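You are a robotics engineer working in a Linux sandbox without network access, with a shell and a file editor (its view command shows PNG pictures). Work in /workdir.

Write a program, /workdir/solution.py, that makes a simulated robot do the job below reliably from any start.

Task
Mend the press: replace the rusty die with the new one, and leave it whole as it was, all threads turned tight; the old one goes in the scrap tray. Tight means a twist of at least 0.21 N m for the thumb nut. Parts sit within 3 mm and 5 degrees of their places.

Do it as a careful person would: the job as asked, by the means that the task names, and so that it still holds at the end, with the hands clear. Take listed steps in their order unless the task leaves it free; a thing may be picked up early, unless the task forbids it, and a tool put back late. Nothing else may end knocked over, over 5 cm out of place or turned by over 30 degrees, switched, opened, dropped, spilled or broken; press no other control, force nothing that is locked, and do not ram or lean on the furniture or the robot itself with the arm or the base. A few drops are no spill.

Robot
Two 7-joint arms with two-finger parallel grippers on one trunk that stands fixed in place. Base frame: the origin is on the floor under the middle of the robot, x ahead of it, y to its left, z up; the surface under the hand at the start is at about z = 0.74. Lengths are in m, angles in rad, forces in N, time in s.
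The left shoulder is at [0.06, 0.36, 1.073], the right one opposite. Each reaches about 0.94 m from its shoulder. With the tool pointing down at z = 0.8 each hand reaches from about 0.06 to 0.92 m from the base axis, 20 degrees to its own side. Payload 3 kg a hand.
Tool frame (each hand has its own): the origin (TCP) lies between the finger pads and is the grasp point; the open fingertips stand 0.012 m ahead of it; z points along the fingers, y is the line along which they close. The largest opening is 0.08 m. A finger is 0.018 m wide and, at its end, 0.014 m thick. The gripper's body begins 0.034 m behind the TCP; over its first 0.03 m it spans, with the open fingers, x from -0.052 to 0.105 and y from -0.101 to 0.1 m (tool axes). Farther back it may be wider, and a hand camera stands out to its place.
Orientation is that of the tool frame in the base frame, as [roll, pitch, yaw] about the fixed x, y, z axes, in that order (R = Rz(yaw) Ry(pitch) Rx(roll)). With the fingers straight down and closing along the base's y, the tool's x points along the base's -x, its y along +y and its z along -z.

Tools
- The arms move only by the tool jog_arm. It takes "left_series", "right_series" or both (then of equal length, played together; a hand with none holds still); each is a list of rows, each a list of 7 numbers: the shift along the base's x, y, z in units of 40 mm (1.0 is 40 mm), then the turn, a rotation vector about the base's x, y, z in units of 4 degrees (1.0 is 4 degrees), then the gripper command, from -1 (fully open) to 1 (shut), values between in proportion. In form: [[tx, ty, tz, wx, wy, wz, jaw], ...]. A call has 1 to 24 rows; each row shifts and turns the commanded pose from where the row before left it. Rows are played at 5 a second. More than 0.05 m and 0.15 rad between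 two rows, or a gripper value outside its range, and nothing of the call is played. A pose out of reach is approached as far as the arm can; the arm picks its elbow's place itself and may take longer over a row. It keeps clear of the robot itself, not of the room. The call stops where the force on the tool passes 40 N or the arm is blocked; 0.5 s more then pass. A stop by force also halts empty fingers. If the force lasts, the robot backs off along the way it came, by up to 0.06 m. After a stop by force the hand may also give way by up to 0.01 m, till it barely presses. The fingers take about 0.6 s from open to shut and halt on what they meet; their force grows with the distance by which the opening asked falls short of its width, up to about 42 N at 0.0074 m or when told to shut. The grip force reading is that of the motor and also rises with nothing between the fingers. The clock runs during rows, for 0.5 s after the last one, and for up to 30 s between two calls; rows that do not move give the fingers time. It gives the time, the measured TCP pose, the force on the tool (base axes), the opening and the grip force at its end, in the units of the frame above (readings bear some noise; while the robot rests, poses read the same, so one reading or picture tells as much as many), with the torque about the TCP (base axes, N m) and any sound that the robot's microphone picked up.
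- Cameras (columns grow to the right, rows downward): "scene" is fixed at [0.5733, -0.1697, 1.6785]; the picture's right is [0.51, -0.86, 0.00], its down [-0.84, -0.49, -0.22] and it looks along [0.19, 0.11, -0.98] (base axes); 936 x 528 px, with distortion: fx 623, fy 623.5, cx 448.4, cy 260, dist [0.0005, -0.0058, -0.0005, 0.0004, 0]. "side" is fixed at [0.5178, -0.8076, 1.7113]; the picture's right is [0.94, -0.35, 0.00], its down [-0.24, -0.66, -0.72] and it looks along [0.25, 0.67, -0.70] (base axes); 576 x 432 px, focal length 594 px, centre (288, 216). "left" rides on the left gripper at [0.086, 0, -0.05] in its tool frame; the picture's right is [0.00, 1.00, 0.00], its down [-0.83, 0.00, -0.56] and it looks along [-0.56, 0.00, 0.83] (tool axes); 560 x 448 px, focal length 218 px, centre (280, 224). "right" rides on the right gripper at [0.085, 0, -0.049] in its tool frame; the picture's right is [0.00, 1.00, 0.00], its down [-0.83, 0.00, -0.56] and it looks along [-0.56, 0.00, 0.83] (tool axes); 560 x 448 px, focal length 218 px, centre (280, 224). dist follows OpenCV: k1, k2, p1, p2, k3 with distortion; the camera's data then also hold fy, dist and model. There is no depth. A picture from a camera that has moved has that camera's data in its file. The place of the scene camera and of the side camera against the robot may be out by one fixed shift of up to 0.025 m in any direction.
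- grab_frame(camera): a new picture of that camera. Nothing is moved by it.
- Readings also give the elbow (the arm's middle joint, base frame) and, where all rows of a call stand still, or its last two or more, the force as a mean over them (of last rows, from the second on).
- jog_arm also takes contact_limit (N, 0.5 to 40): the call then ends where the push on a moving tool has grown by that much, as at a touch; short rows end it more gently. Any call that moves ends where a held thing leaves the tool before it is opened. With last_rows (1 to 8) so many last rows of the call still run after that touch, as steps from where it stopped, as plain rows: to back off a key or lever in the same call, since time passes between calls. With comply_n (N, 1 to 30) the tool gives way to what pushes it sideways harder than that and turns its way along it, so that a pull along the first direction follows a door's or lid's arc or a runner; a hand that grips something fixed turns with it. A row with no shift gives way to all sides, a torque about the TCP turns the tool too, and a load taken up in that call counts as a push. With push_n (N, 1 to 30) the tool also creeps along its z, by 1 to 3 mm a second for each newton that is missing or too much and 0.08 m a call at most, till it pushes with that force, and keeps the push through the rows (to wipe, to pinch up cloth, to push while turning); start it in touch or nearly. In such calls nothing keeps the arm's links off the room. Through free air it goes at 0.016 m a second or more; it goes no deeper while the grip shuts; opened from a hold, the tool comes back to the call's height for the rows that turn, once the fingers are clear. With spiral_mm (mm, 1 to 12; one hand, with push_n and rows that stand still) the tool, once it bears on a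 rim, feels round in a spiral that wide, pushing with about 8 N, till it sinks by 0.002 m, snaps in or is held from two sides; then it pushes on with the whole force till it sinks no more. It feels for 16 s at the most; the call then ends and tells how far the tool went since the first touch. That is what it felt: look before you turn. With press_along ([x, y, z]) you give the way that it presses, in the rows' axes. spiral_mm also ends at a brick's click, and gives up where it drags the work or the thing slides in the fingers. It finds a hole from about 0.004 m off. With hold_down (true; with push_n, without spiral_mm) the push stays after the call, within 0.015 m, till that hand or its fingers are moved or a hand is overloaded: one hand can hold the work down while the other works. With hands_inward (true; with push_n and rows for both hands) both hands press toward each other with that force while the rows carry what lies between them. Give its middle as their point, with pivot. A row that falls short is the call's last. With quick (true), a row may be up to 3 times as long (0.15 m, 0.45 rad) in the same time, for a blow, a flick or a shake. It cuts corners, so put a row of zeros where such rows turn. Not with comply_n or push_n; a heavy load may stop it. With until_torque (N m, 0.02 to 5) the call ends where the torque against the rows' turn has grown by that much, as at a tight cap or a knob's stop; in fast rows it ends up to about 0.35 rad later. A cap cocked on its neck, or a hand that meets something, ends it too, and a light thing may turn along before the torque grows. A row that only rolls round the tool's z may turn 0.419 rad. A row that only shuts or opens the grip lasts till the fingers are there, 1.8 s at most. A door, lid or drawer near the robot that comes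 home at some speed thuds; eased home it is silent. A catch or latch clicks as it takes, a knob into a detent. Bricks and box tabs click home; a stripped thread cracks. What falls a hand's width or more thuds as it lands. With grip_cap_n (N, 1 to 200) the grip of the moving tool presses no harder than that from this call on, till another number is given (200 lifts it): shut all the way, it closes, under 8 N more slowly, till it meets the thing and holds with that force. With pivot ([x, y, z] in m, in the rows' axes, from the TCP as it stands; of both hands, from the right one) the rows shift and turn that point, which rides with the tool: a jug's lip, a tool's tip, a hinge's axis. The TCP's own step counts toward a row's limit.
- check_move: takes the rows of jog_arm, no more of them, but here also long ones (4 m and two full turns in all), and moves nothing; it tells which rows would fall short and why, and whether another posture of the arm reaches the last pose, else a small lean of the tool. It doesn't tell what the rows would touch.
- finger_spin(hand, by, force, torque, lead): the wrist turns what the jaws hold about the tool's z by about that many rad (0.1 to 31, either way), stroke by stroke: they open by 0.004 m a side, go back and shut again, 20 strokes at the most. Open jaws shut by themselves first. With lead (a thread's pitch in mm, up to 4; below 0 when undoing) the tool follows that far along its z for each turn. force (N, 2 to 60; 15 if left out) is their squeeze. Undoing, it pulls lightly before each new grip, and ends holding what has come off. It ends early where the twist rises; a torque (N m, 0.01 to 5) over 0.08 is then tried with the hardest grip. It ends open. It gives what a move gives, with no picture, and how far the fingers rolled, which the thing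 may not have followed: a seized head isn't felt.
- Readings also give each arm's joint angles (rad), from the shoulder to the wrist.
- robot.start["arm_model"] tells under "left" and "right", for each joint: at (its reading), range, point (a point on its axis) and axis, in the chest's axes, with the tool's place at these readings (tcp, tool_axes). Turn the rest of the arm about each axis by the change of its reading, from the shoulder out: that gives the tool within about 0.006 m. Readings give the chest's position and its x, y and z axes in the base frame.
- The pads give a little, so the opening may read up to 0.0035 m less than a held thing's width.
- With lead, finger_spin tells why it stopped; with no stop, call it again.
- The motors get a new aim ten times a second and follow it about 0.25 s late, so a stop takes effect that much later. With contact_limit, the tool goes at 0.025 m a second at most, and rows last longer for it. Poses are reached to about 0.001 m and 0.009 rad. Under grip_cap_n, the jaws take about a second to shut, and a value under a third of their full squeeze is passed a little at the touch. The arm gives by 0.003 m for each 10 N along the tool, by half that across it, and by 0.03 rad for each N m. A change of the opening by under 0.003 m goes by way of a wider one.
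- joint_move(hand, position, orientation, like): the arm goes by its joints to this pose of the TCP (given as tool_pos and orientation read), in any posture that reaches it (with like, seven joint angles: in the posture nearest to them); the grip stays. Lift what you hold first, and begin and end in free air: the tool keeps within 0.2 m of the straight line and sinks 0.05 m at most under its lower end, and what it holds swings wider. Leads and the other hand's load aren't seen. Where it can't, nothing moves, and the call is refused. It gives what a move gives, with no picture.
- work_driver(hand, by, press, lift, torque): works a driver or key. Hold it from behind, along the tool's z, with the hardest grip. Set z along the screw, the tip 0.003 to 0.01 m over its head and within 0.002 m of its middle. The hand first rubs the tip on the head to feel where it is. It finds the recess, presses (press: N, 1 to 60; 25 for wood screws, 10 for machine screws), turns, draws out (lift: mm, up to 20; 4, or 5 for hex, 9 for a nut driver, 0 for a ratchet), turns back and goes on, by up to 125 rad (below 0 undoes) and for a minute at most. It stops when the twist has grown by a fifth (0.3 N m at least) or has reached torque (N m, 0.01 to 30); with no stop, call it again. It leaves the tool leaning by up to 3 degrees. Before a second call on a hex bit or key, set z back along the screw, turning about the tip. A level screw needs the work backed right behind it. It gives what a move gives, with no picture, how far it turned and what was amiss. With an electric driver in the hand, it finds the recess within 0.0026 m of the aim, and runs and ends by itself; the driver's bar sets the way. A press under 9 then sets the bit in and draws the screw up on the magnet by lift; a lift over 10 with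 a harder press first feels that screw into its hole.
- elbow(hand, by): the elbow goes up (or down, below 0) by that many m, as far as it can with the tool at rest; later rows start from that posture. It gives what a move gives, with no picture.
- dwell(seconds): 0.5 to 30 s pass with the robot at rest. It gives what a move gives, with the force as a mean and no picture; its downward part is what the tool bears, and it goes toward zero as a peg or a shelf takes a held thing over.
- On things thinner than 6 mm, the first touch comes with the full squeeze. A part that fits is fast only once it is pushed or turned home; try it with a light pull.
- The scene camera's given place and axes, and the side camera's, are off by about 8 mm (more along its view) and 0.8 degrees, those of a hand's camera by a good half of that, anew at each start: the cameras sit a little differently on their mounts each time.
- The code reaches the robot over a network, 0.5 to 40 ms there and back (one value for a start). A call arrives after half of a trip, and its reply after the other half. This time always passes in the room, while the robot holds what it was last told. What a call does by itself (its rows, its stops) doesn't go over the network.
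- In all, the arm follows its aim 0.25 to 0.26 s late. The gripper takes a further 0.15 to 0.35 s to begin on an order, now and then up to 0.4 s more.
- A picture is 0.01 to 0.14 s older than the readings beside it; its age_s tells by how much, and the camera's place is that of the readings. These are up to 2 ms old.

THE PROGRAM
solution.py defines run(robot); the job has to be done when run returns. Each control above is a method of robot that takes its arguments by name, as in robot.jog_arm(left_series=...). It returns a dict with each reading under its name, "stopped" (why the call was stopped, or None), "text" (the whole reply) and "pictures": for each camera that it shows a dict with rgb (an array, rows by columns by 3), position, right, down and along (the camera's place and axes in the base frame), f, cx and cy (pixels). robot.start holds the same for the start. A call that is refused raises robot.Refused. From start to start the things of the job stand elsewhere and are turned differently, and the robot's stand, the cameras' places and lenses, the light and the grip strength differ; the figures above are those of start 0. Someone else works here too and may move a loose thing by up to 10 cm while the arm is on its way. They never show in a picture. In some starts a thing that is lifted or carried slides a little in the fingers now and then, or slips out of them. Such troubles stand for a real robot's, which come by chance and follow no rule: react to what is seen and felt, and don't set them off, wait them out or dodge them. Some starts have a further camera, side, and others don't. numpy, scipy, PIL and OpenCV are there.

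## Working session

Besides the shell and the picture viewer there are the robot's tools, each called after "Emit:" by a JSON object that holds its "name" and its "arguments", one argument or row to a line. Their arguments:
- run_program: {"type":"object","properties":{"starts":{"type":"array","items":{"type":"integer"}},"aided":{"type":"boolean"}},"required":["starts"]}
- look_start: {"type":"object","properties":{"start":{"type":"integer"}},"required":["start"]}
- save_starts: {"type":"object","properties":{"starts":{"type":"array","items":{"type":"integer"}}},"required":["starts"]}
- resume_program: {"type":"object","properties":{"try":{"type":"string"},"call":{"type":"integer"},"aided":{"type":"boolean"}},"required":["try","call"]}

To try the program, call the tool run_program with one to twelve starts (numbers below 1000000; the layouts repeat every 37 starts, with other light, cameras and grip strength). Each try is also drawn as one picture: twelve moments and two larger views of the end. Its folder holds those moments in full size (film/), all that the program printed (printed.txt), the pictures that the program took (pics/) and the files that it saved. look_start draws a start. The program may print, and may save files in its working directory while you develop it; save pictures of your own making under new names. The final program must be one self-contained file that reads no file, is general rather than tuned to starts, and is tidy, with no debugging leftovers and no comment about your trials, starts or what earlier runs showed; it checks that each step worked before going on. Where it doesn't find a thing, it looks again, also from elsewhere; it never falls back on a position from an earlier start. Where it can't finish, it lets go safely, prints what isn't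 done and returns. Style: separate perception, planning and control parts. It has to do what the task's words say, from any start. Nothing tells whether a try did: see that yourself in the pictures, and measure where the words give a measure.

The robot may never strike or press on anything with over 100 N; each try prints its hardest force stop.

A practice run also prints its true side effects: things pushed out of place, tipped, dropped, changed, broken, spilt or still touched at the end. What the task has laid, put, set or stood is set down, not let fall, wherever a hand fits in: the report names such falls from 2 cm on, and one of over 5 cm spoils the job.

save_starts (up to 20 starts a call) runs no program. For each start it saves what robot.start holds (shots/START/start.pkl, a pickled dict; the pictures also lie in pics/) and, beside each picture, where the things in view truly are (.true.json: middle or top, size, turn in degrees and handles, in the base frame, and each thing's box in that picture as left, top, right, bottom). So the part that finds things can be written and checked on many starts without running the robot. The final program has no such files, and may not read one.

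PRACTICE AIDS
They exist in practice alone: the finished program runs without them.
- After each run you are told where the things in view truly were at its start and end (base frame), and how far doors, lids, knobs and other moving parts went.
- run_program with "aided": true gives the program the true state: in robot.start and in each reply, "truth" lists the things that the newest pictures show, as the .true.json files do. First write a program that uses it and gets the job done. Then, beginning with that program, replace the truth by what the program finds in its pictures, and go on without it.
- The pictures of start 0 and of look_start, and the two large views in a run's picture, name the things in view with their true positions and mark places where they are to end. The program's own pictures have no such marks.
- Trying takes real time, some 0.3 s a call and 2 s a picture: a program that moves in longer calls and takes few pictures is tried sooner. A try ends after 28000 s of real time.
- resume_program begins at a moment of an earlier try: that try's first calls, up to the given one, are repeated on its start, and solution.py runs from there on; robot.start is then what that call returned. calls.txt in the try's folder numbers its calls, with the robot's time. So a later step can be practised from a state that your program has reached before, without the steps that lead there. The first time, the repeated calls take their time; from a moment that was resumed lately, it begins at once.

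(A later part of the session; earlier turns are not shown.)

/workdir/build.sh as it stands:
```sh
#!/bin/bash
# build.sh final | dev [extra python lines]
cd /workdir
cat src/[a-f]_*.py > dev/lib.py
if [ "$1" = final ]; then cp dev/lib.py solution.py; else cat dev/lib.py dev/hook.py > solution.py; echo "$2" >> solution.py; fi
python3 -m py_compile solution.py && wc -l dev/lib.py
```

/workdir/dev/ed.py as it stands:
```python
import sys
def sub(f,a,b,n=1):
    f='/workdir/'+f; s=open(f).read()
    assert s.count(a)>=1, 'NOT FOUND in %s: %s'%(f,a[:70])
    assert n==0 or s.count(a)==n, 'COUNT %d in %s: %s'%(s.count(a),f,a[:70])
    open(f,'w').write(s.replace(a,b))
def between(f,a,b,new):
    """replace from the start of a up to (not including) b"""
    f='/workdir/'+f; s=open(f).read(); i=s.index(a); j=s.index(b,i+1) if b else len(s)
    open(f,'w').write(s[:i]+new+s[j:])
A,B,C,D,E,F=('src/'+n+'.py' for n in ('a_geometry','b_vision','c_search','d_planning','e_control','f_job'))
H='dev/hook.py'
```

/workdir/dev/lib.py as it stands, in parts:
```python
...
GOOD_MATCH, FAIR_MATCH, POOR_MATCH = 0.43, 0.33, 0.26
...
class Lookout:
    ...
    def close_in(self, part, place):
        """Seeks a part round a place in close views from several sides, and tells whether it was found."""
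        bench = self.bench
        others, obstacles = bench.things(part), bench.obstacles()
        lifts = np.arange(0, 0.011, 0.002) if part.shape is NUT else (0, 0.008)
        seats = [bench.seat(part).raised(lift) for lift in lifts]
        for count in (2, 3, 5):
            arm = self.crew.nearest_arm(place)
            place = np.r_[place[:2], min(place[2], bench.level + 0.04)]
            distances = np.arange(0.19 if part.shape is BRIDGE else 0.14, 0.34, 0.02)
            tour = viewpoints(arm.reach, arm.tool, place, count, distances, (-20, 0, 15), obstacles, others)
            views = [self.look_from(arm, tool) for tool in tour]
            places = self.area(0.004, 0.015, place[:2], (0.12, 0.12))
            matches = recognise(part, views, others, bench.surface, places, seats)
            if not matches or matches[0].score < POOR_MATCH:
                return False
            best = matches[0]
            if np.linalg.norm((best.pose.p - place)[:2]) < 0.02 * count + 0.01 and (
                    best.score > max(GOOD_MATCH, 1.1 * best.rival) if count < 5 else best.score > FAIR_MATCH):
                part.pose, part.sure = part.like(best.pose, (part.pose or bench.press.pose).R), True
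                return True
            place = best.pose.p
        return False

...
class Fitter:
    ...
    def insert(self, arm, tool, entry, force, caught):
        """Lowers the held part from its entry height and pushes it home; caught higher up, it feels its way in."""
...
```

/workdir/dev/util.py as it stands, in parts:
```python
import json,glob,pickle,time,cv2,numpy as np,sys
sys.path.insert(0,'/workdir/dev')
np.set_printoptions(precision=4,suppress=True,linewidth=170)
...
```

```bash
cd /workdir && cat dev/hook.py; cat dev/sum.sh dev/lg.sh; grep -n "" runs/039_start156/printed.txt | cut -c1-220 | head -150
```

```text
# ---------------------------------------------------------------- development logging (not shipped)
import time as _time, pickle as _pickle, traceback as _tb, os as _os
np.set_printoptions(precision=4, suppress=True, linewidth=170)
_S = dict(n=0, truth={}, body=None, dump=0, all=[])
_LOG = open('log.txt', 'w', buffering=1)
def _log(*a):
    b = _S['body']; print('[%d %.0fs]' % (_S['n'], b.readings['t'] if b else 0), *a, file=_LOG)
_print = print
def print(*a, **k):
    _print(*a, **k)
    if 'file' not in k: _log('PRINT', *a)
def _note(r):
    t = r.get('truth')
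    if t is not None and r.get('pictures'):
        _S['all'] = t['things'] if isinstance(t, dict) else t
class _Proxy:
    def __init__(s, r): s._r = r; s.start = r.start; s.Refused = r.Refused; _note(r.start)
    def __getattr__(s, name):
        def call(**k):
            r = getattr(s._r, name)(**k); _S['n'] += 1; _note(r)
            ex = [l for l in r['text'].split('\n') if l and not l.startswith(('left_', 'right_', 'chest', 't:', 'right joints', 'left joints'))]
            if name != 'grab_frame':
                side = 'left' if 'left_series' in k else k.get('hand', 'right')
                opts = {a: b for a, b in k.items() if 'series' not in a}
                _print('[%d %.1f]' % (_S['n'], r['t']), name, side[0], len(k.get(side + '_series', [])), opts or '', r[side + '_tool_pos'], r[side + '_ft_force'], r[side + '_ft_torque'], r[side + '_opening'], r[side + '_finger_force'], 'q', ' '.join('%.1f' % q for q in r[side + '_joint angles']), ' | '.join(ex)[:330], file=_CALLS)
                if (r['stopped'] and 'contact_limit' not in k and 'until_torque' not in k) or any(w in r['text'] for w in ('out of reach', 'thud', 'crack', 'left the')): _log('  NOTE', name, opts, ' | '.join(ex)[:260])
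            return r
        return call
_CALLS = open('moves.txt', 'w', buffering=1)
def _err(thing, pose):
    name = {'bridge': 'punch bridge'}.get(thing.name, 'thumb nut' if 'nut' in thing.name else thing.name)
    c = [x for x in _S['all'] if x['name'] == name]
    if pose is None: return 'none'
    mid = pose.outward((thing.shape.low + thing.shape.high) / 2)
    s = '%s yaw %.1f tilt %.1f' % (mid, pose.yaw, pose.tilt)
    if not c: return s
    x = min(c, key=lambda x: np.linalg.norm(mid - x['centre']))
    return s + ' ERR %s yaw %.1f (true tilt %s)' % (((mid - x['centre']) * 1000).round(1), wrapped(pose.yaw - x['yaw'] - 90, 180) if 'nut' not in name else 0, x['tilt'])
def _wrap(owner, name, show, dump=False):
    space = globals() if owner is None else None
    f = space[name] if space else getattr(owner, name)
    def g(*a, **k):
        t = _time.time(); r = f(*a, **k)
        _log(name, show(r, *a, **k), '(%.1fs)' % (_time.time() - t) if _time.time() - t > 0.5 and owner is None else '')
        return r
    if space: space[name] = g
    else: setattr(owner, name, g)
_vi = View.__init__
def _view_init(s, picture, mount, hand=None):
    _vi(s, picture, mount, hand); s.n = _S['n']
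    rec = dict(n=s.n, mount=(mount.own.p, mount.own.R, mount.carrier), hand=None if hand is None else (hand.pose.p, hand.pose.R, hand.shape.solids[3].low[1] * 2), truth=_S['all'])
    _pickle.dump(rec, open('v%04d.pkl' % s.n, 'wb'))
View.__init__ = _view_init
def _dump(kind, part, views, others, **extra):
    _S['dump'] += 1
    _pickle.dump(dict(kind=kind, part=part.name, views=[(v.n, v.eye.p, v.eye.R) for v in views], others=[(t.name, t.pose.p, t.pose.R) for t in others], truth=_S['all'], **extra), open('q%04d_%s.pkl' % (_S['n'], kind), 'wb'))
    return ''
_wrap(None, 'recognise', lambda r, part, views, others, surface, places, seats=(), count=1: _dump('rec', part, views, others, level=surface.level, places=places.astype('f4'), seats=[(s.p, s.R) for s in seats], count=count) + '%s %s ' % (part.name, [v.n for v in views]) + ' ; '.join('%.2f/%.2f %s' % (m.score, m.rival, _err(part, m.pose)) for m in r))
_wrap(None, 'find_held', lambda r, part, view, held: _dump('held', part, [view], [], held=(held.p, held.R)) + '%s %.2f d %s ang %.1f %s' % (part.name, r.score, ((r.pose.p - held.p) * 1000).round(1), part.gap(r.pose, held)[1], _err(part, view.hand.pose @ r.pose)))
_wrap(None, 'calibrate', lambda r, sightings, press: 'n %d press %s yaw %.2f misfit %.2f ' % (len(sightings), r[0].p, r[0].yaw, r[2]) + ' '.join('%s %s %s %s' % (c, (m.own.p * 1000).round(1), Rotation.from_matrix(m.own.R).as_rotvec(True).round(1), (m.carrier * 1000).round(1)) for c, m in r[1].items()))
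_wrap(None, 'find_level', lambda r, shape, views, places, *a, **k: '%s %s n %d %.2f %s %.1f' % ({WHOLE_PRESS: 'press', TRAY: 'tray', BLOCK: 'block'}[shape], [v.n for v in views], len(places), r.score, r.pose.p, r.pose.yaw))
_wrap(None, 'best_any_grasp', lambda r, part, reaches, obstacles, tried: None if r is None else '%s %s w %.3f att %s room %.4f spare %.3f' % (part.name, r.reach.side, r.grip.width, r.reach.attitude(part.pose @ r.tool).round(), r.room(part.pose, obstacles), r.reach.spare(part.pose @ r.tool)))
_wrap(None, 'dragging', lambda r, part, *a: None if r is None else '%s %s %s att %s by %s' % (part.name, r[0].side, r[1].p, r[0].attitude(r[1]).round(), r[2].p - r[1].p))
_wrap(None, 'best_placing', lambda r, part, held, tools, reach, *a: None if r is None else '%s %s att %s tilt %.0f yaw %.0f' % (part.name, r.p, Reach('left').attitude(r).round(), (r @ held).tilt, (r @ held).yaw))
_cf = Lookout.confirm
def _confirm(s, arm, part):
    global rated
    _ag, before = rated, part.pose
    def ag(shape, pose, views):
        m = _ag(shape, pose, views); d, a = part.gap(pose, before)
        _dump('confirm', part, views, s.bench.things(part), pose=(before.p, before.R), level=s.bench.level)
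        _log('confirm', part.name, '%.2f gap %.1f mm %.1f deg' % (m.score, d * 1000, a), _err(part, pose)); return m
    rated = ag
    try: return _cf(s, arm, part)
    finally: rated = _ag
Lookout.confirm = _confirm
_ach = Job.achieve
def _achieve(s, stage):
    _log('=====', getattr(stage, 'func', stage).__name__, [a.name for a in getattr(stage, 'args', [])], 'real %.0f' % (_time.time() - _S['t0']))
    _pickle.dump(_state(s), open('state%04d.pkl' % _S['n'], 'wb'))
    return _ach(s, stage)
Job.achieve = _achieve
def _state(job):
    b = job.bench
    return dict(mounts={c: (m.own.p, m.own.R, m.carrier) for c, m in job.crew.body.mounts.items()}, level=b.level, surface=None if b.surface is None else b.surface.__dict__,
                things={t.name: (t.pose.p, t.pose.R, getattr(t, 'sure', None)) for t in b.things()}, asked={k: a.asked for k, a in job.crew.arms.items()})
def _restore(job, st):
    b = job.bench; b.level = st['level']; job.crew.body.mounts.update({c: Mount(Pose(*m[:2]), *m[2:]) for c, m in st['mounts'].items()})
    b.surface = Surface.__new__(Surface); b.surface.__dict__.update(st['surface']); b.surface.level = b.level; b.surface.__dict__.setdefault('plain', b.surface.open); b.surface.__dict__.setdefault('inland', ndimage.distance_transform_edt(np.cumsum(b.surface.open, 0) > 0) * 0.005 + 0.015)
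    for t in [b.press, b.tray, b.block, *b.nuts, b.bridge, b.rusty_die, b.new_die]:
        if t.name in st['things']: p, R, t.sure = st['things'][t.name]; t.pose = Pose(p, R)
    for k, a in job.crew.arms.items(): a.asked = st['asked'][k]
def run(robot):
    _S['t0'] = _time.time()
    job = Job(_Proxy(robot)); _S['body'] = job.crew.body
    if RESUME: _restore(job, _pickle.load(open(RESUME, 'rb')))
    if STAGES:
        job.undone = [job.undone[i] for i in STAGES]
    try: (EXPERIMENT or Job.run)(job)
    except Exception: _log(_tb.format_exc()); _print(_tb.format_exc()[-700:])
    _log('END real %.0f' % (_time.time() - _S['t0']))
RESUME = STAGES = EXPERIMENT = None
STRESS = 0; ONLY = None
_play, _take = Arm.play, Arm.take
_D = dict(rng=None, left=None, done=[])
def _stress_take(s, part, grip, pose):
    _take(s, part, grip, pose)
    if _D['rng'] is None: _D['rng'] = np.random.default_rng(int(abs(s.tool.p[0]) * 1e7))
    _D['left'] = int(_D['rng'].integers(3, 14)) if _D['rng'].random() < STRESS and (ONLY in part.name if ONLY else part.name not in _D['done']) and len(_D['done']) < (4 if ONLY else 3) else None
def _stress_play(s, rows, **options):
    if s.part and _D['left'] is not None and not options:
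        k = _D['left']
        if k < len(rows) - 3:
            _D['left'] = None; _D['done'].append(s.part.name); _log('STRESS drop', s.part.name)
            rows = rows[:k + 3]; wide = 1 - (s.width + 0.02) / 0.04
            rows = [r[:6] + [wide] if i >= k else r for i, r in enumerate(rows)] + [[0.0] * 6 + [wide], s.row(), s.row(), s.row(), s.row(), s.row()]
        else: _D['left'] = max(0, k - len(rows))
    return _play(s, rows, **options)
Arm.play, Arm.take = _stress_play, _stress_take
#!/bin/bash
# one line per try: outcome and troubles
for r in /workdir/runs/$1_start*; do echo "${r##*/} $(grep -c . $r/calls.txt) $(grep 'PRINT\|STRESS\|Error\|stops so far.*passed its' $r/log.txt | sed 's/PRINT //; s/Trouble: //; s/ out of the fingers//; s/the //g; s/ [0-9]*s\]/]/; s/Done: .*/DONE/; s/Not done.*//; s/  NOTE.*/FORCE/' | tr '\n' ' ' | cut -c1-${2:-700})"; done
#!/bin/bash
# lg.sh RUN [from] [to] : compact log
grep -v 'find_level' /workdir/runs/$1/log.txt | awk -F'[][ ]' -v a=${2:-0} -v b=${3:-99999} '$2>=a && $2<=b' | sed -e 's/ yaw 0.0 (true tilt 0)//; s/(true tilt/(tt/; s/the commanded pose.*//; s/ thumb nut/ nut/g; s/  */ /g; s/\[ /[/g' | cut -c1-${W:-190}
1:Trouble: the left thumb nut lay where no hand could take it.
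2:Trouble: the left thumb nut lay where no hand could take it.
3:Trouble: the left thumb nut lay where no hand could take it.
4:Setback: the left thumb nut cannot be taken from the press with the bridge on.
5:Trouble: the left thumb nut lay where no hand could take it.
6:Done: the new die is in, both nuts are tight, and the rusty die is in the scrap tray.
```

```bash
cd /workdir && W=200 dev/lg.sh 039_start156 | head -90
```

```text
[3 446s] confirm left nut 0.55 gap 0.3 mm 0.0 deg [0.7057 0.1488 0.747 ] yaw 160.5 tilt 0.0 ERR [-0.3 -0.2 0. ]
[9 453s] PUT 0.002506935416915506 [-3.6614 -3.4051 22.9229]
[18 470s] recognise left nut [16, 18] 0.26/0.24 [0.7276 -0.0095 0.7671] yaw 60.2 tilt 92.5 ERR [-78.4 -65.5 8.1] (3.9s)
[25 490s] recognise left nut [21, 23, 25] 0.26/0.25 [0.7217 -0.0274 0.7667] yaw 117.9 tilt 99.1 ERR [-84.3 -83.4 7.7] (4.8s)
[35 511s] recognise left nut [27, 29, 31, 33, 35] 0.65/0.40 [0.8064 0.0559 0.759 ] yaw -17.6 tilt 0.0 ERR [0.4 -0.1 0. ] (6.0s)
[44 536s] recognise left nut [38, 41, 43] 0.67/0.52 [0.8057 0.0558 0.759 ] yaw 7.8 tilt 0.0 ERR [-0.3 -0.2 0. ] ; 0.36/0.36 [0.6987 -0.302 0.781 ] yaw -14.3 tilt 0.0 ERR [-56.3 -117. 34. ] yaw 0.0 (tt
[48 551s] recognise left nut [46, 48] 0.39/0.36 [0.9485 0.1482 0.754 ] yaw -167.5 tilt 148.4 ERR [142.5 92.2 -5. ] (3.2s)
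[54 560s] recognise left nut [50, 52, 54] 0.67/0.44 [0.8054 0.0548 0.759 ] yaw -3.3 tilt 0.0 ERR [-0.6 -1.2 0. ] (3.5s)
[64 579s] recognise left nut [56, 58, 60, 62, 64] 0.64/0.42 [0.8067 0.0557 0.759 ] yaw -14.8 tilt 0.0 ERR [0.7 -0.3 0. ] (7.3s)
[64 579s] ===== put_back ['bridge'] real 106
[67 595s] confirm bridge 0.69 gap 1.2 mm 0.1 deg [0.6986 -0.3111 0.773 ] yaw -0.1 tilt 0.0 ERR [-0.4 -0.1 0. ] yaw -0.1 (tt 0)
[74 606s] find_held bridge 0.53 d [0. -1.3 -0.2] ang 0.0 [0.7669 -0.0147 0.87 ] yaw -0.0 tilt 0.1 ERR [-0.1 0.3 -0. ] yaw -0.0 (tt 0) (0.5s)
[81 615s] confirm bridge 0.74 gap 0.9 mm 0.3 deg [0.768 -0.0162 0.807 ] yaw 0.4 tilt 0.0 ERR [-0. -1.2 0. ] yaw 0.4 (tt 0)
[81 615s] ===== fasten ['right nut'] real 130
[83 618s] confirm right nut 0.58 gap 0.5 mm 0.0 deg [0.7553 -0.1852 0.747 ] yaw -73.1 tilt 0.0 ERR [0.3 -0.2 0. ]
[93 629s] find_held right nut 0.54 d [0. -1.1 -0.6] ang 0.0 [0.7701 -0.0734 0.8413] yaw -70.0 tilt 0.5 ERR [0.1 -0.4 0.3] yaw 0.0 (tt 1) 
[162 746s] confirm right nut 0.61 gap 0.9 mm 0.0 deg [0.7675 -0.0741 0.815 ] yaw 0.1 tilt 0.0 ERR [-0.5 -1.1 0. ]
[162 746s] ===== fasten ['left nut'] real 219
[162 746s] best_any_grasp None (37.3s)
[162 746s] dragging left nut left [0.8098 0.0614 0.7839] att [-26. -24. 43.] by [-0.0306 0.0257 0. ] (6.6s)
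[169 792s] PRINT Trouble: the left nut lay where no hand could take it.
[175 803s] recognise left nut [172, 175] 0.66/0.47 [0.8071 0.0533 0.759 ] yaw -8.9 tilt 0.0 ERR [0.1 0.3 0. ] (3.4s)
[175 803s] best_any_grasp None (40.6s)
[175 803s] dragging None (15.9s)
[175 803s] PRINT Trouble: the left nut lay where no hand could take it.
[180 840s] recognise left nut [178, 180] 0.66/0.47 [0.8067 0.0531 0.759 ] yaw 1.8 tilt 0.0 ERR [-0.3 0.1 0. ] (3.6s)
[180 840s] best_any_grasp None (40.6s)
[180 840s] dragging None (13.8s)
[180 840s] PRINT Trouble: the left nut lay where no hand could take it.
[185 875s] recognise left nut [183, 185] 0.63/0.46 [0.8068 0.0532 0.759 ] yaw -4.6 tilt 0.0 ERR [-0.2 0.2 0. ] (2.5s)
[185 875s] PRINT Setback: the left nut cannot be taken from the press with the bridge on.
[185 875s] ===== take_off ['right nut'] real 424
[239 981s] best_placing right nut [0.7077 -0.18 0.7555] att [0. -0. -173.] tilt 0 yaw -83 
[241 984s] find_held right nut 0.54 d [0. 0.2 2.2] ang 0.0 [0.7081 -0.1786 0.7734] yaw -82.6 tilt 0.1 ERR [-2.9 -0.6 -1.6] 
[241 984s] best_placing right nut [0.7077 -0.1798 0.7577] att [0. -0. -173.] tilt 0 yaw -83 
[246 990s] ===== take_off ['left nut'] real 487
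[246 990s] ===== set_aside ['bridge'] real 487
[254 1002s] best_placing bridge [0.6978 -0.3202 0.7772] att [-0. 0. -270.] tilt 0 yaw -0 
[256 1006s] find_held bridge 0.59 d [0. -1.2 -0.8] ang 0.0 [0.7001 -0.3206 0.8053] yaw 0.1 tilt 0.3 ERR [0.1 -0.6 0.3] yaw 0.1 (tt 0) 
[260 1012s] ===== set_aside ['right nut'] real 502
[260 1012s] ===== set_aside ['left nut'] real 502
[260 1012s] best_any_grasp None (31.3s)
[260 1012s] dragging left nut left [0.8174 0.0479 0.7807] att [-9. -8. 43.] by [-0.0306 0.0257 0. ] (1.6s)
[267 1059s] PRINT Trouble: the left nut lay where no hand could take it.
[272 1066s] recognise left nut [270, 272] 0.67/0.44 [0.7775 0.0768 0.759 ] yaw -14.3 tilt 0.0 ERR [0.5 -0.2 0. ] (3.2s)
[272 1066s] best_any_grasp left nut left w 0.030 att [-5. 2. 68.] room 0.0027 spare 0.023 (4.6s)
[274 1078s] confirm left nut 0.54 gap 0.5 mm 0.0 deg [0.7774 0.0764 0.759 ] yaw 112.5 tilt 0.0 ERR [0.4 -0.6 0. ]
[282 1087s] best_placing left nut [0.7081 0.1509 0.7557] att [-4. 2. 68.] tilt 0 yaw 113 
[284 1089s] find_held left nut 0.53 d [-0. 0.9 -1.1] ang 0.0 [0.7076 0.1488 0.7779] yaw 112.5 tilt 0.2 ERR [0.6 -0.2 0.9] 
[288 1094s] ===== scrap [] real 571
[288 1094s] ===== put_back ['new die'] real 571
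[288 1094s] ===== put_back ['bridge'] real 571
[291 1101s] confirm bridge 0.69 gap 1.0 mm 0.1 deg [0.7011 -0.321 0.773 ] yaw -0.1 tilt 0.0 ERR [0.1 -0. 0. ] yaw -0.1 (tt 0)
[300 1114s] find_held bridge 0.54 d [0. -1.3 -0.4] ang 0.0 [0.7683 -0.015 0.8675] yaw -0.0 tilt 0.2 ERR [0.3 -0. 0.5] yaw -0.0 (tt 0) 
[307 1122s] confirm bridge 0.72 gap 0.3 mm 0.1 deg [0.7677 -0.0156 0.807 ] yaw 0.1 tilt 0.0 ERR [-0.3 -0.6 0. ] yaw 0.1 (tt 0)
[307 1122s] ===== fasten ['right nut'] real 590
[309 1125s] confirm right nut 0.60 gap 2.5 mm 0.0 deg [0.7108 -0.1802 0.747 ] yaw -82.6 tilt 0.0 ERR [-0.2 -0.2 0. ]
[316 1134s] find_held right nut 0.56 d [0. 0. -0.6] ang 0.0 [0.7646 -0.0732 0.841 ] yaw -109.9 tilt 0.4 ERR [-0.4 -0.2 0. ] yaw 0.0 (tt 1) 
[383 1246s] confirm right nut 0.59 gap 0.3 mm 0.0 deg [0.7679 -0.0735 0.815 ] yaw 0.1 tilt 0.0 ERR [-0.1 -0.5 0. ]
[383 1246s] ===== fasten ['left nut'] real 663
[386 1254s] confirm left nut 0.57 gap 0.6 mm 0.0 deg [0.7061 0.1524 0.747 ] yaw 112.5 tilt 0.0 ERR [0.1 0.4 0. ]
[393 1264s] find_held left nut 0.55 d [0. 0.9 -0.8] ang 0.0 [0.7678 0.0439 0.8399] yaw 110.1 tilt 0.3 ERR [-0.2 -0.1 0.9] 
[449 1363s] confirm left nut 0.54 gap 0.7 mm 0.0 deg [0.7684 0.0425 0.815 ] yaw 0.1 tilt 0.0 ERR [0.4 -0.5 0. ]
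[449 1363s] PRINT Done: the new die is in, both nuts are tight, and the rusty die is in the scrap tray.
[450 1367s] END real 729
```

```bash
cd /workdir && cat > /tmp/e1.py <<'EOF'
import sys
sys.path.insert(0,'/workdir/dev')
from ed import *
sub(F, """            if np.linalg.norm((best.pose.p - place)[:2]) < 0.02 * count + 0.01 and (
                    best.score > max(GOOD_MATCH, 1.1 * best.rival) if count < 5 else best.score > FAIR_MATCH):
""", """            near = np.linalg.norm((best.pose.p - place)[:2]) < 0.02 * count + 0.01
            clear = best.score > max(GOOD_MATCH, 1.1 * best.rival)
            if (near and clear) if count < 5 else (clear or (near and best.score > FAIR_MATCH)):
""")
EOF
python3 /tmp/e1.py && ./build.sh dev "STRESS=0.4" && awk 'length>120{print FILENAME": "FNR": "length}' src/*.py; python3 -m pyflakes dev/lib.py 2>&1 | head
```

```text
2092 dev/lib.py
python3.13: No module named pyflakes
```

Emit:
{"name": "run_program", "arguments": {
  "starts": [153,154,165,166,167,168,169,170,171,172,173,174],
  "aided": true
}}

```text
start 153: the program ran to its end; ended at 935 s after 510 calls; force stops 0; side effects: none; picture: runs/040_start153/film.png
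truly, at the start (base frame, m): new die middle [0.862, 0.002, 0.753], turned 91.0 degrees; punch bridge middle [0.768, -0.065, 0.807], turned -90.0 degrees; thumb nut middle [0.768, -0.007, 0.815], turned -90.0 degrees; thumb nut middle [0.768, -0.123, 0.815], turned -90.0 degrees; rusty die middle [0.768, -0.065, 0.765], turned -90.0 degrees; former scrap top [0.828, 0.205, 0.744], turned -90.0 degrees; scrap tray middle [0.828, 0.205, 0.756], turned -90.0 degrees
truly, at the end (base frame, m): new die middle [0.768, -0.065, 0.765], turned 90.0 degrees; punch bridge middle [0.768, -0.066, 0.807], turned -90.0 degrees; thumb nut middle [0.768, -0.007, 0.815], turned -72.0 degrees; thumb nut middle [0.768, -0.123, 0.815], turned -31.0 degrees; rusty die middle [0.829, 0.206, 0.757], turned -96.0 degrees; former scrap top [0.828, 0.205, 0.744], turned -90.0 degrees; kitting block middle [0.818, -0.316, 0.749], turned -90.0 degrees
Trouble: the right thumb nut slipped out of the fingers.
Trouble: the rusty die slipped out of the fingers.
Trouble: the rusty die is not where it was.
Trouble: the new die slipped out of the fingers.
Trouble: the bridge slipped out of the fingers.
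Trouble: the right thumb nut slipped out of the fingers.
Done: the new die is in, both nuts are tight, and the rusty die is in the scrap tray.

start 154: the program ran to its end; ended at 805 s after 444 calls; force stops 0; side effects: none; picture: runs/040_start154/film.png
truly, at the start (base frame, m): new die middle [0.876, -0.146, 0.753], turned 53.0 degrees; punch bridge middle [0.768, -0.115, 0.807], turned -90.0 degrees; thumb nut middle [0.768, -0.057, 0.815], turned -90.0 degrees; thumb nut middle [0.768, -0.173, 0.815], turned -90.0 degrees; rusty die middle [0.768, -0.115, 0.765], turned -90.0 degrees; former scrap top [0.828, 0.155, 0.744], turned -90.0 degrees; scrap tray middle [0.828, 0.155, 0.756], turned -90.0 degrees
truly, at the end (base frame, m): new die middle [0.768, -0.115, 0.765], turned 90.0 degrees; punch bridge middle [0.768, -0.115, 0.807], turned -90.0 degrees; thumb nut middle [0.768, -0.057, 0.815], turned -23.0 degrees; thumb nut middle [0.768, -0.173, 0.815], turned 49.0 degrees; rusty die middle [0.826, 0.156, 0.757], turned -132.0 degrees; former scrap top [0.828, 0.155, 0.744], turned -90.0 degrees; kitting block middle [0.818, -0.365, 0.749], turned -90.0 degrees
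Trouble: the bridge slipped out of the fingers.
Trouble: the rusty die slipped out of the fingers.
Trouble: the right thumb nut slipped out of the fingers.
Done: the new die is in, both nuts are tight, and the rusty die is in the scrap tray.

start 165: the program ran to its end; ended at 798 s after 445 calls; force stops 0; side effects: none; picture: runs/040_start165/film.png
truly, at the start (base frame, m): new die middle [0.685, 0.025, 0.753], turned 45.0 degrees; punch bridge middle [0.768, -0.015, 0.807], turned -90.0 degrees; thumb nut middle [0.768, 0.043, 0.815], turned -90.0 degrees; thumb nut middle [0.768, -0.073, 0.815], turned -90.0 degrees; rusty die middle [0.768, -0.015, 0.765], turned -90.0 degrees; former scrap top [0.828, 0.255, 0.744], turned -90.0 degrees; kitting block middle [0.818, -0.265, 0.749], turned -90.0 degrees; scrap tray middle [0.828, 0.255, 0.756], turned -90.0 degrees
truly, at the end (base frame, m): new die middle [0.768, -0.016, 0.765], turned -90.0 degrees; punch bridge middle [0.768, -0.016, 0.807], turned -90.0 degrees; thumb nut middle [0.768, 0.043, 0.815], turned -35.0 degrees; thumb nut middle [0.768, -0.073, 0.815], turned -86.0 degrees; rusty die middle [0.829, 0.256, 0.757], turned -50.0 degrees; former scrap top [0.828, 0.255, 0.744], turned -90.0 degrees
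Trouble: the new die slipped out of the fingers.
Done: the new die is in, both nuts are tight, and the rusty die is in the scrap tray.

start 166: the program ran to its end; ended at 786 s after 419 calls; force stops 0; side effects: none; picture: runs/040_start166/film.png
truly, at the start (base frame, m): new die middle [0.727, -0.187, 0.753], turned -5.0 degrees; punch bridge middle [0.768, -0.015, 0.807], turned -90.0 degrees; thumb nut middle [0.768, 0.043, 0.815], turned -90.0 degrees; thumb nut middle [0.768, -0.073, 0.815], turned -90.0 degrees; rusty die middle [0.768, -0.015, 0.765], turned -90.0 degrees; former scrap top [0.828, 0.255, 0.744], turned -90.0 degrees; kitting block middle [0.791, -0.239, 0.749], turned -77.0 degrees
truly, at the end (base frame, m): punch bridge middle [0.768, -0.015, 0.807], turned -90.0 degrees; thumb nut middle [0.768, 0.043, 0.815], turned 47.0 degrees; thumb nut middle [0.768, -0.073, 0.815], turned -151.0 degrees; rusty die middle [0.827, 0.256, 0.757], turned -90.0 degrees; former scrap top [0.828, 0.255, 0.744], turned -90.0 degrees
Trouble: the left thumb nut slipped out of the fingers.
Trouble: the bridge slipped out of the fingers.
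Trouble: the new die slipped out of the fingers.
Done: the new die is in, both nuts are tight, and the rusty die is in the scrap tray.

start 167: the program ran to its end; ended at 958 s after 519 calls; force stops 0; side effects: none; picture: runs/040_start167/film.png
truly, at the start (base frame, m): new die middle [0.699, -0.208, 0.753], turned -165.0 degrees; punch bridge middle [0.768, -0.015, 0.807], turned -90.0 degrees; thumb nut middle [0.768, 0.043, 0.815], turned -90.0 degrees; thumb nut middle [0.768, -0.073, 0.815], turned -90.0 degrees; rusty die middle [0.768, -0.015, 0.765], turned -90.0 degrees; former scrap top [0.828, 0.255, 0.744], turned -90.0 degrees; kitting block middle [0.818, -0.265, 0.749], turned -90.0 degrees
truly, at the end (base frame, m): new die middle [0.768, -0.016, 0.765], turned -90.0 degrees; punch bridge middle [0.768, -0.016, 0.807], turned -90.0 degrees; thumb nut middle [0.768, 0.043, 0.815], turned 5.0 degrees; thumb nut middle [0.768, -0.073, 0.815], turned 176.0 degrees; rusty die middle [0.824, 0.262, 0.757], turned 13.0 degrees; former scrap top [0.828, 0.256, 0.744], turned -91.0 degrees
Trouble: the right thumb nut slipped out of the fingers.
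Trouble: the left thumb nut slipped out of the fingers.
Trouble: the bridge slipped out of the fingers.
Trouble: the bridge slipped out of the fingers.
Trouble: the rusty die slipped out of the fingers.
Trouble: the rusty die slipped out of the fingers.
Done: the new die is in, both nuts are tight, and the rusty die is in the scrap tray.

start 168: the program ran to its end; ended at 750 s after 412 calls; force stops 0; side effects: none; picture: runs/040_start168/film.png
truly, at the start (base frame, m): new die middle [0.725, -0.204, 0.753], turned -14.0 degrees; punch bridge middle [0.768, -0.015, 0.807], turned -90.0 degrees; thumb nut middle [0.768, 0.043, 0.815], turned -90.0 degrees; thumb nut middle [0.768, -0.073, 0.815], turned -90.0 degrees; rusty die middle [0.768, -0.015, 0.765], turned -90.0 degrees; former scrap top [0.828, 0.255, 0.744], turned -90.0 degrees
truly, at the end (base frame, m): new die middle [0.768, -0.016, 0.765], turned 90.0 degrees; punch bridge middle [0.768, -0.015, 0.807], turned -90.0 degrees; thumb nut middle [0.768, 0.043, 0.815], turned -33.0 degrees; thumb nut middle [0.768, -0.073, 0.815], turned -69.0 degrees; rusty die middle [0.829, 0.255, 0.757], turned -91.0 degrees; former scrap top [0.828, 0.255, 0.744], turned -90.0 degrees
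Trouble: the right thumb nut slipped out of the fingers.
Trouble: the rusty die slipped out of the fingers.
Trouble: the new die slipped out of the fingers.
Done: the new die is in, both nuts are tight, and the rusty die is in the scrap tray.

start 169: the program ran to its end; ended at 765 s after 413 calls; force stops 0; side effects: none; picture: runs/040_start169/film.png
truly, at the start (base frame, m): new die middle [0.691, -0.169, 0.753], turned 145.0 degrees; punch bridge middle [0.768, -0.115, 0.807], turned -90.0 degrees; thumb nut middle [0.768, -0.057, 0.815], turned -90.0 degrees; thumb nut middle [0.768, -0.173, 0.815], turned -90.0 degrees; rusty die middle [0.768, -0.115, 0.765], turned -90.0 degrees; former scrap top [0.828, 0.155, 0.744], turned -90.0 degrees; scrap tray middle [0.828, 0.155, 0.756], turned -90.0 degrees; kitting block middle [0.818, -0.365, 0.749], turned -90.0 degrees
truly, at the end (base frame, m): new die middle [0.768, -0.115, 0.765], turned 90.0 degrees; punch bridge middle [0.768, -0.115, 0.807], turned -90.0 degrees; thumb nut middle [0.768, -0.057, 0.815], turned 59.0 degrees; thumb nut middle [0.768, -0.173, 0.815], turned -121.0 degrees; rusty die middle [0.828, 0.155, 0.757], turned 152.0 degrees; former scrap top [0.828, 0.155, 0.744], turned -90.0 degrees; kitting block middle [0.818, -0.365, 0.749], turned -90.0 degrees
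Trouble: the rusty die slipped out of the fingers.
Trouble: the left thumb nut slipped out of the fingers.
Done: the new die is in, both nuts are tight, and the rusty die is in the scrap tray.

start 170: the program ran to its end; ended at 805 s after 448 calls; force stops 0; side effects: none; picture: runs/040_start170/film.png
truly, at the start (base frame, m): new die middle [0.9, -0.315, 0.753], turned -160.0 degrees; punch bridge middle [0.768, -0.015, 0.807], turned -90.0 degrees; thumb nut middle [0.768, 0.043, 0.815], turned -90.0 degrees; thumb nut middle [0.768, -0.073, 0.815], turned -90.0 degrees; rusty die middle [0.768, -0.015, 0.765], turned -90.0 degrees; former scrap top [0.828, 0.255, 0.744], turned -90.0 degrees
truly, at the end (base frame, m): punch bridge middle [0.768, -0.016, 0.807], turned -90.0 degrees; thumb nut middle [0.768, 0.043, 0.815], turned -55.0 degrees; thumb nut middle [0.768, -0.073, 0.815], turned -11.0 degrees; rusty die middle [0.82, 0.254, 0.757], turned 90.0 degrees; former scrap top [0.828, 0.255, 0.744], turned -90.0 degrees
Trouble: the left thumb nut slipped out of the fingers.
Trouble: the rusty die slipped out of the fingers.
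Trouble: the right thumb nut is not where it was.
Done: the new die is in, both nuts are tight, and the rusty die is in the scrap tray.

start 171: the program ran to its end; ended at 773 s after 424 calls; force stops 0; side effects: none; picture: runs/040_start171/film.png
truly, at the start (base frame, m): new die middle [0.753, -0.173, 0.753], turned -144.0 degrees; punch bridge middle [0.768, -0.015, 0.807], turned -90.0 degrees; thumb nut middle [0.768, 0.043, 0.815], turned -90.0 degrees; thumb nut middle [0.768, -0.073, 0.815], turned -90.0 degrees; rusty die middle [0.768, -0.015, 0.765], turned -90.0 degrees; former scrap top [0.828, 0.255, 0.744], turned -90.0 degrees; scrap tray middle [0.828, 0.255, 0.756], turned -90.0 degrees
truly, at the end (base frame, m): new die middle [0.768, -0.015, 0.765], turned -90.0 degrees; punch bridge middle [0.768, -0.015, 0.807], turned -90.0 degrees; thumb nut middle [0.666, 0.317, 0.747], turned -91.0 degrees; thumb nut middle [0.768, -0.073, 0.815], turned 67.0 degrees; rusty die middle [0.828, 0.255, 0.757], turned -90.0 degrees; former scrap top [0.828, 0.256, 0.744], turned -90.0 degrees
Trouble: the right thumb nut slipped out of the fingers.
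Trouble: the left thumb nut slipped out of the fingers.
Trouble: the right thumb nut slipped out of the fingers.
Trouble: the left thumb nut lay where no hand could take it.
Trouble: the left thumb nut did not meet the bench at its height.
Trouble: the left thumb nut did not meet the bench at its height.
Trouble: the left thumb nut did not meet the bench at its height.
Trouble: the left thumb nut did not meet the bench at its height.
Stopped: the hands do not come free. Not done: screw the left thumb nut on tight.

start 172: the program ran to its end; ended at 646 s after 355 calls; force stops 0; side effects: none; picture: runs/040_start172/film.png
truly, at the start (base frame, m): new die middle [0.841, -0.222, 0.753], turned -4.0 degrees; punch bridge middle [0.768, -0.215, 0.807], turned -90.0 degrees; thumb nut middle [0.768, -0.157, 0.815], turned -90.0 degrees; thumb nut middle [0.768, -0.273, 0.815], turned -90.0 degrees; rusty die middle [0.768, -0.215, 0.765], turned -90.0 degrees; former scrap top [0.828, 0.055, 0.744], turned -90.0 degrees; scrap tray middle [0.828, 0.055, 0.756], turned -90.0 degrees
truly, at the end (base frame, m): new die middle [0.768, -0.215, 0.765], turned 90.0 degrees; punch bridge middle [0.768, -0.215, 0.807], turned -90.0 degrees; thumb nut middle [0.768, -0.157, 0.815], turned -12.0 degrees; thumb nut middle [0.768, -0.273, 0.815], turned -152.0 degrees; rusty die middle [0.806, 0.057, 0.757], turned -10.0 degrees; former scrap top [0.828, 0.055, 0.744], turned -90.0 degrees; kitting block middle [0.818, -0.465, 0.749], turned -90.0 degrees
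Trouble: the bridge slipped out of the fingers.
Done: the new die is in, both nuts are tight, and the rusty die is in the scrap tray.

start 173: the program ran to its end; ended at 865 s after 449 calls; force stops 0; side effects: none; picture: runs/040_start173/film.png
truly, at the start (base frame, m): new die middle [0.851, 0.02, 0.753], turned -92.0 degrees; punch bridge middle [0.768, -0.015, 0.807], turned -90.0 degrees; thumb nut middle [0.768, 0.043, 0.815], turned -90.0 degrees; thumb nut middle [0.768, -0.073, 0.815], turned -90.0 degrees; rusty die middle [0.768, -0.015, 0.765], turned -90.0 degrees; former scrap top [0.828, 0.255, 0.744], turned -90.0 degrees; kitting block middle [0.818, -0.265, 0.749], turned -90.0 degrees; scrap tray middle [0.828, 0.255, 0.756], turned -90.0 degrees
truly, at the end (base frame, m): new die middle [0.768, -0.015, 0.765], turned -90.0 degrees; punch bridge middle [0.768, -0.015, 0.807], turned -90.0 degrees; thumb nut middle [0.768, 0.043, 0.815], turned -95.0 degrees; thumb nut middle [0.768, -0.073, 0.815], turned -149.0 degrees; rusty die middle [0.829, 0.253, 0.757], turned -90.0 degrees; former scrap top [0.828, 0.255, 0.744], turned -90.0 degrees
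Trouble: the bridge slipped out of the fingers.
Trouble: the rusty die slipped out of the fingers.
Trouble: the new die is not where it was.
Done: the new die is in, both nuts are tight, and the rusty die is in the scrap tray.

start 174: the program ran to its end; ended at 828 s after 431 calls; force stops 0; side effects: none; picture: runs/040_start174/film.png
truly, at the start (base frame, m): new die middle [0.675, 0.032, 0.753], turned -33.0 degrees; punch bridge middle [0.768, -0.015, 0.807], turned -90.0 degrees; thumb nut middle [0.768, 0.043, 0.815], turned -90.0 degrees; thumb nut middle [0.768, -0.073, 0.815], turned -90.0 degrees; rusty die middle [0.768, -0.015, 0.765], turned -90.0 degrees; former scrap top [0.828, 0.255, 0.744], turned -90.0 degrees; scrap tray middle [0.828, 0.255, 0.756], turned -90.0 degrees
truly, at the end (base frame, m): new die middle [0.768, -0.015, 0.765], turned -90.0 degrees; punch bridge middle [0.768, -0.015, 0.807], turned -90.0 degrees; thumb nut middle [0.768, 0.043, 0.815], turned -62.0 degrees; thumb nut middle [0.768, -0.073, 0.815], turned -74.0 degrees; rusty die middle [0.828, 0.255, 0.757], turned -91.0 degrees; former scrap top [0.828, 0.255, 0.744], turned -90.0 degrees
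Trouble: the bridge slipped out of the fingers.
Trouble: the rusty die slipped out of the fingers.
Trouble: the left thumb nut slipped out of the fingers.
Done: the new die is in, both nuts are tight, and the rusty die is in the scrap tray.
```

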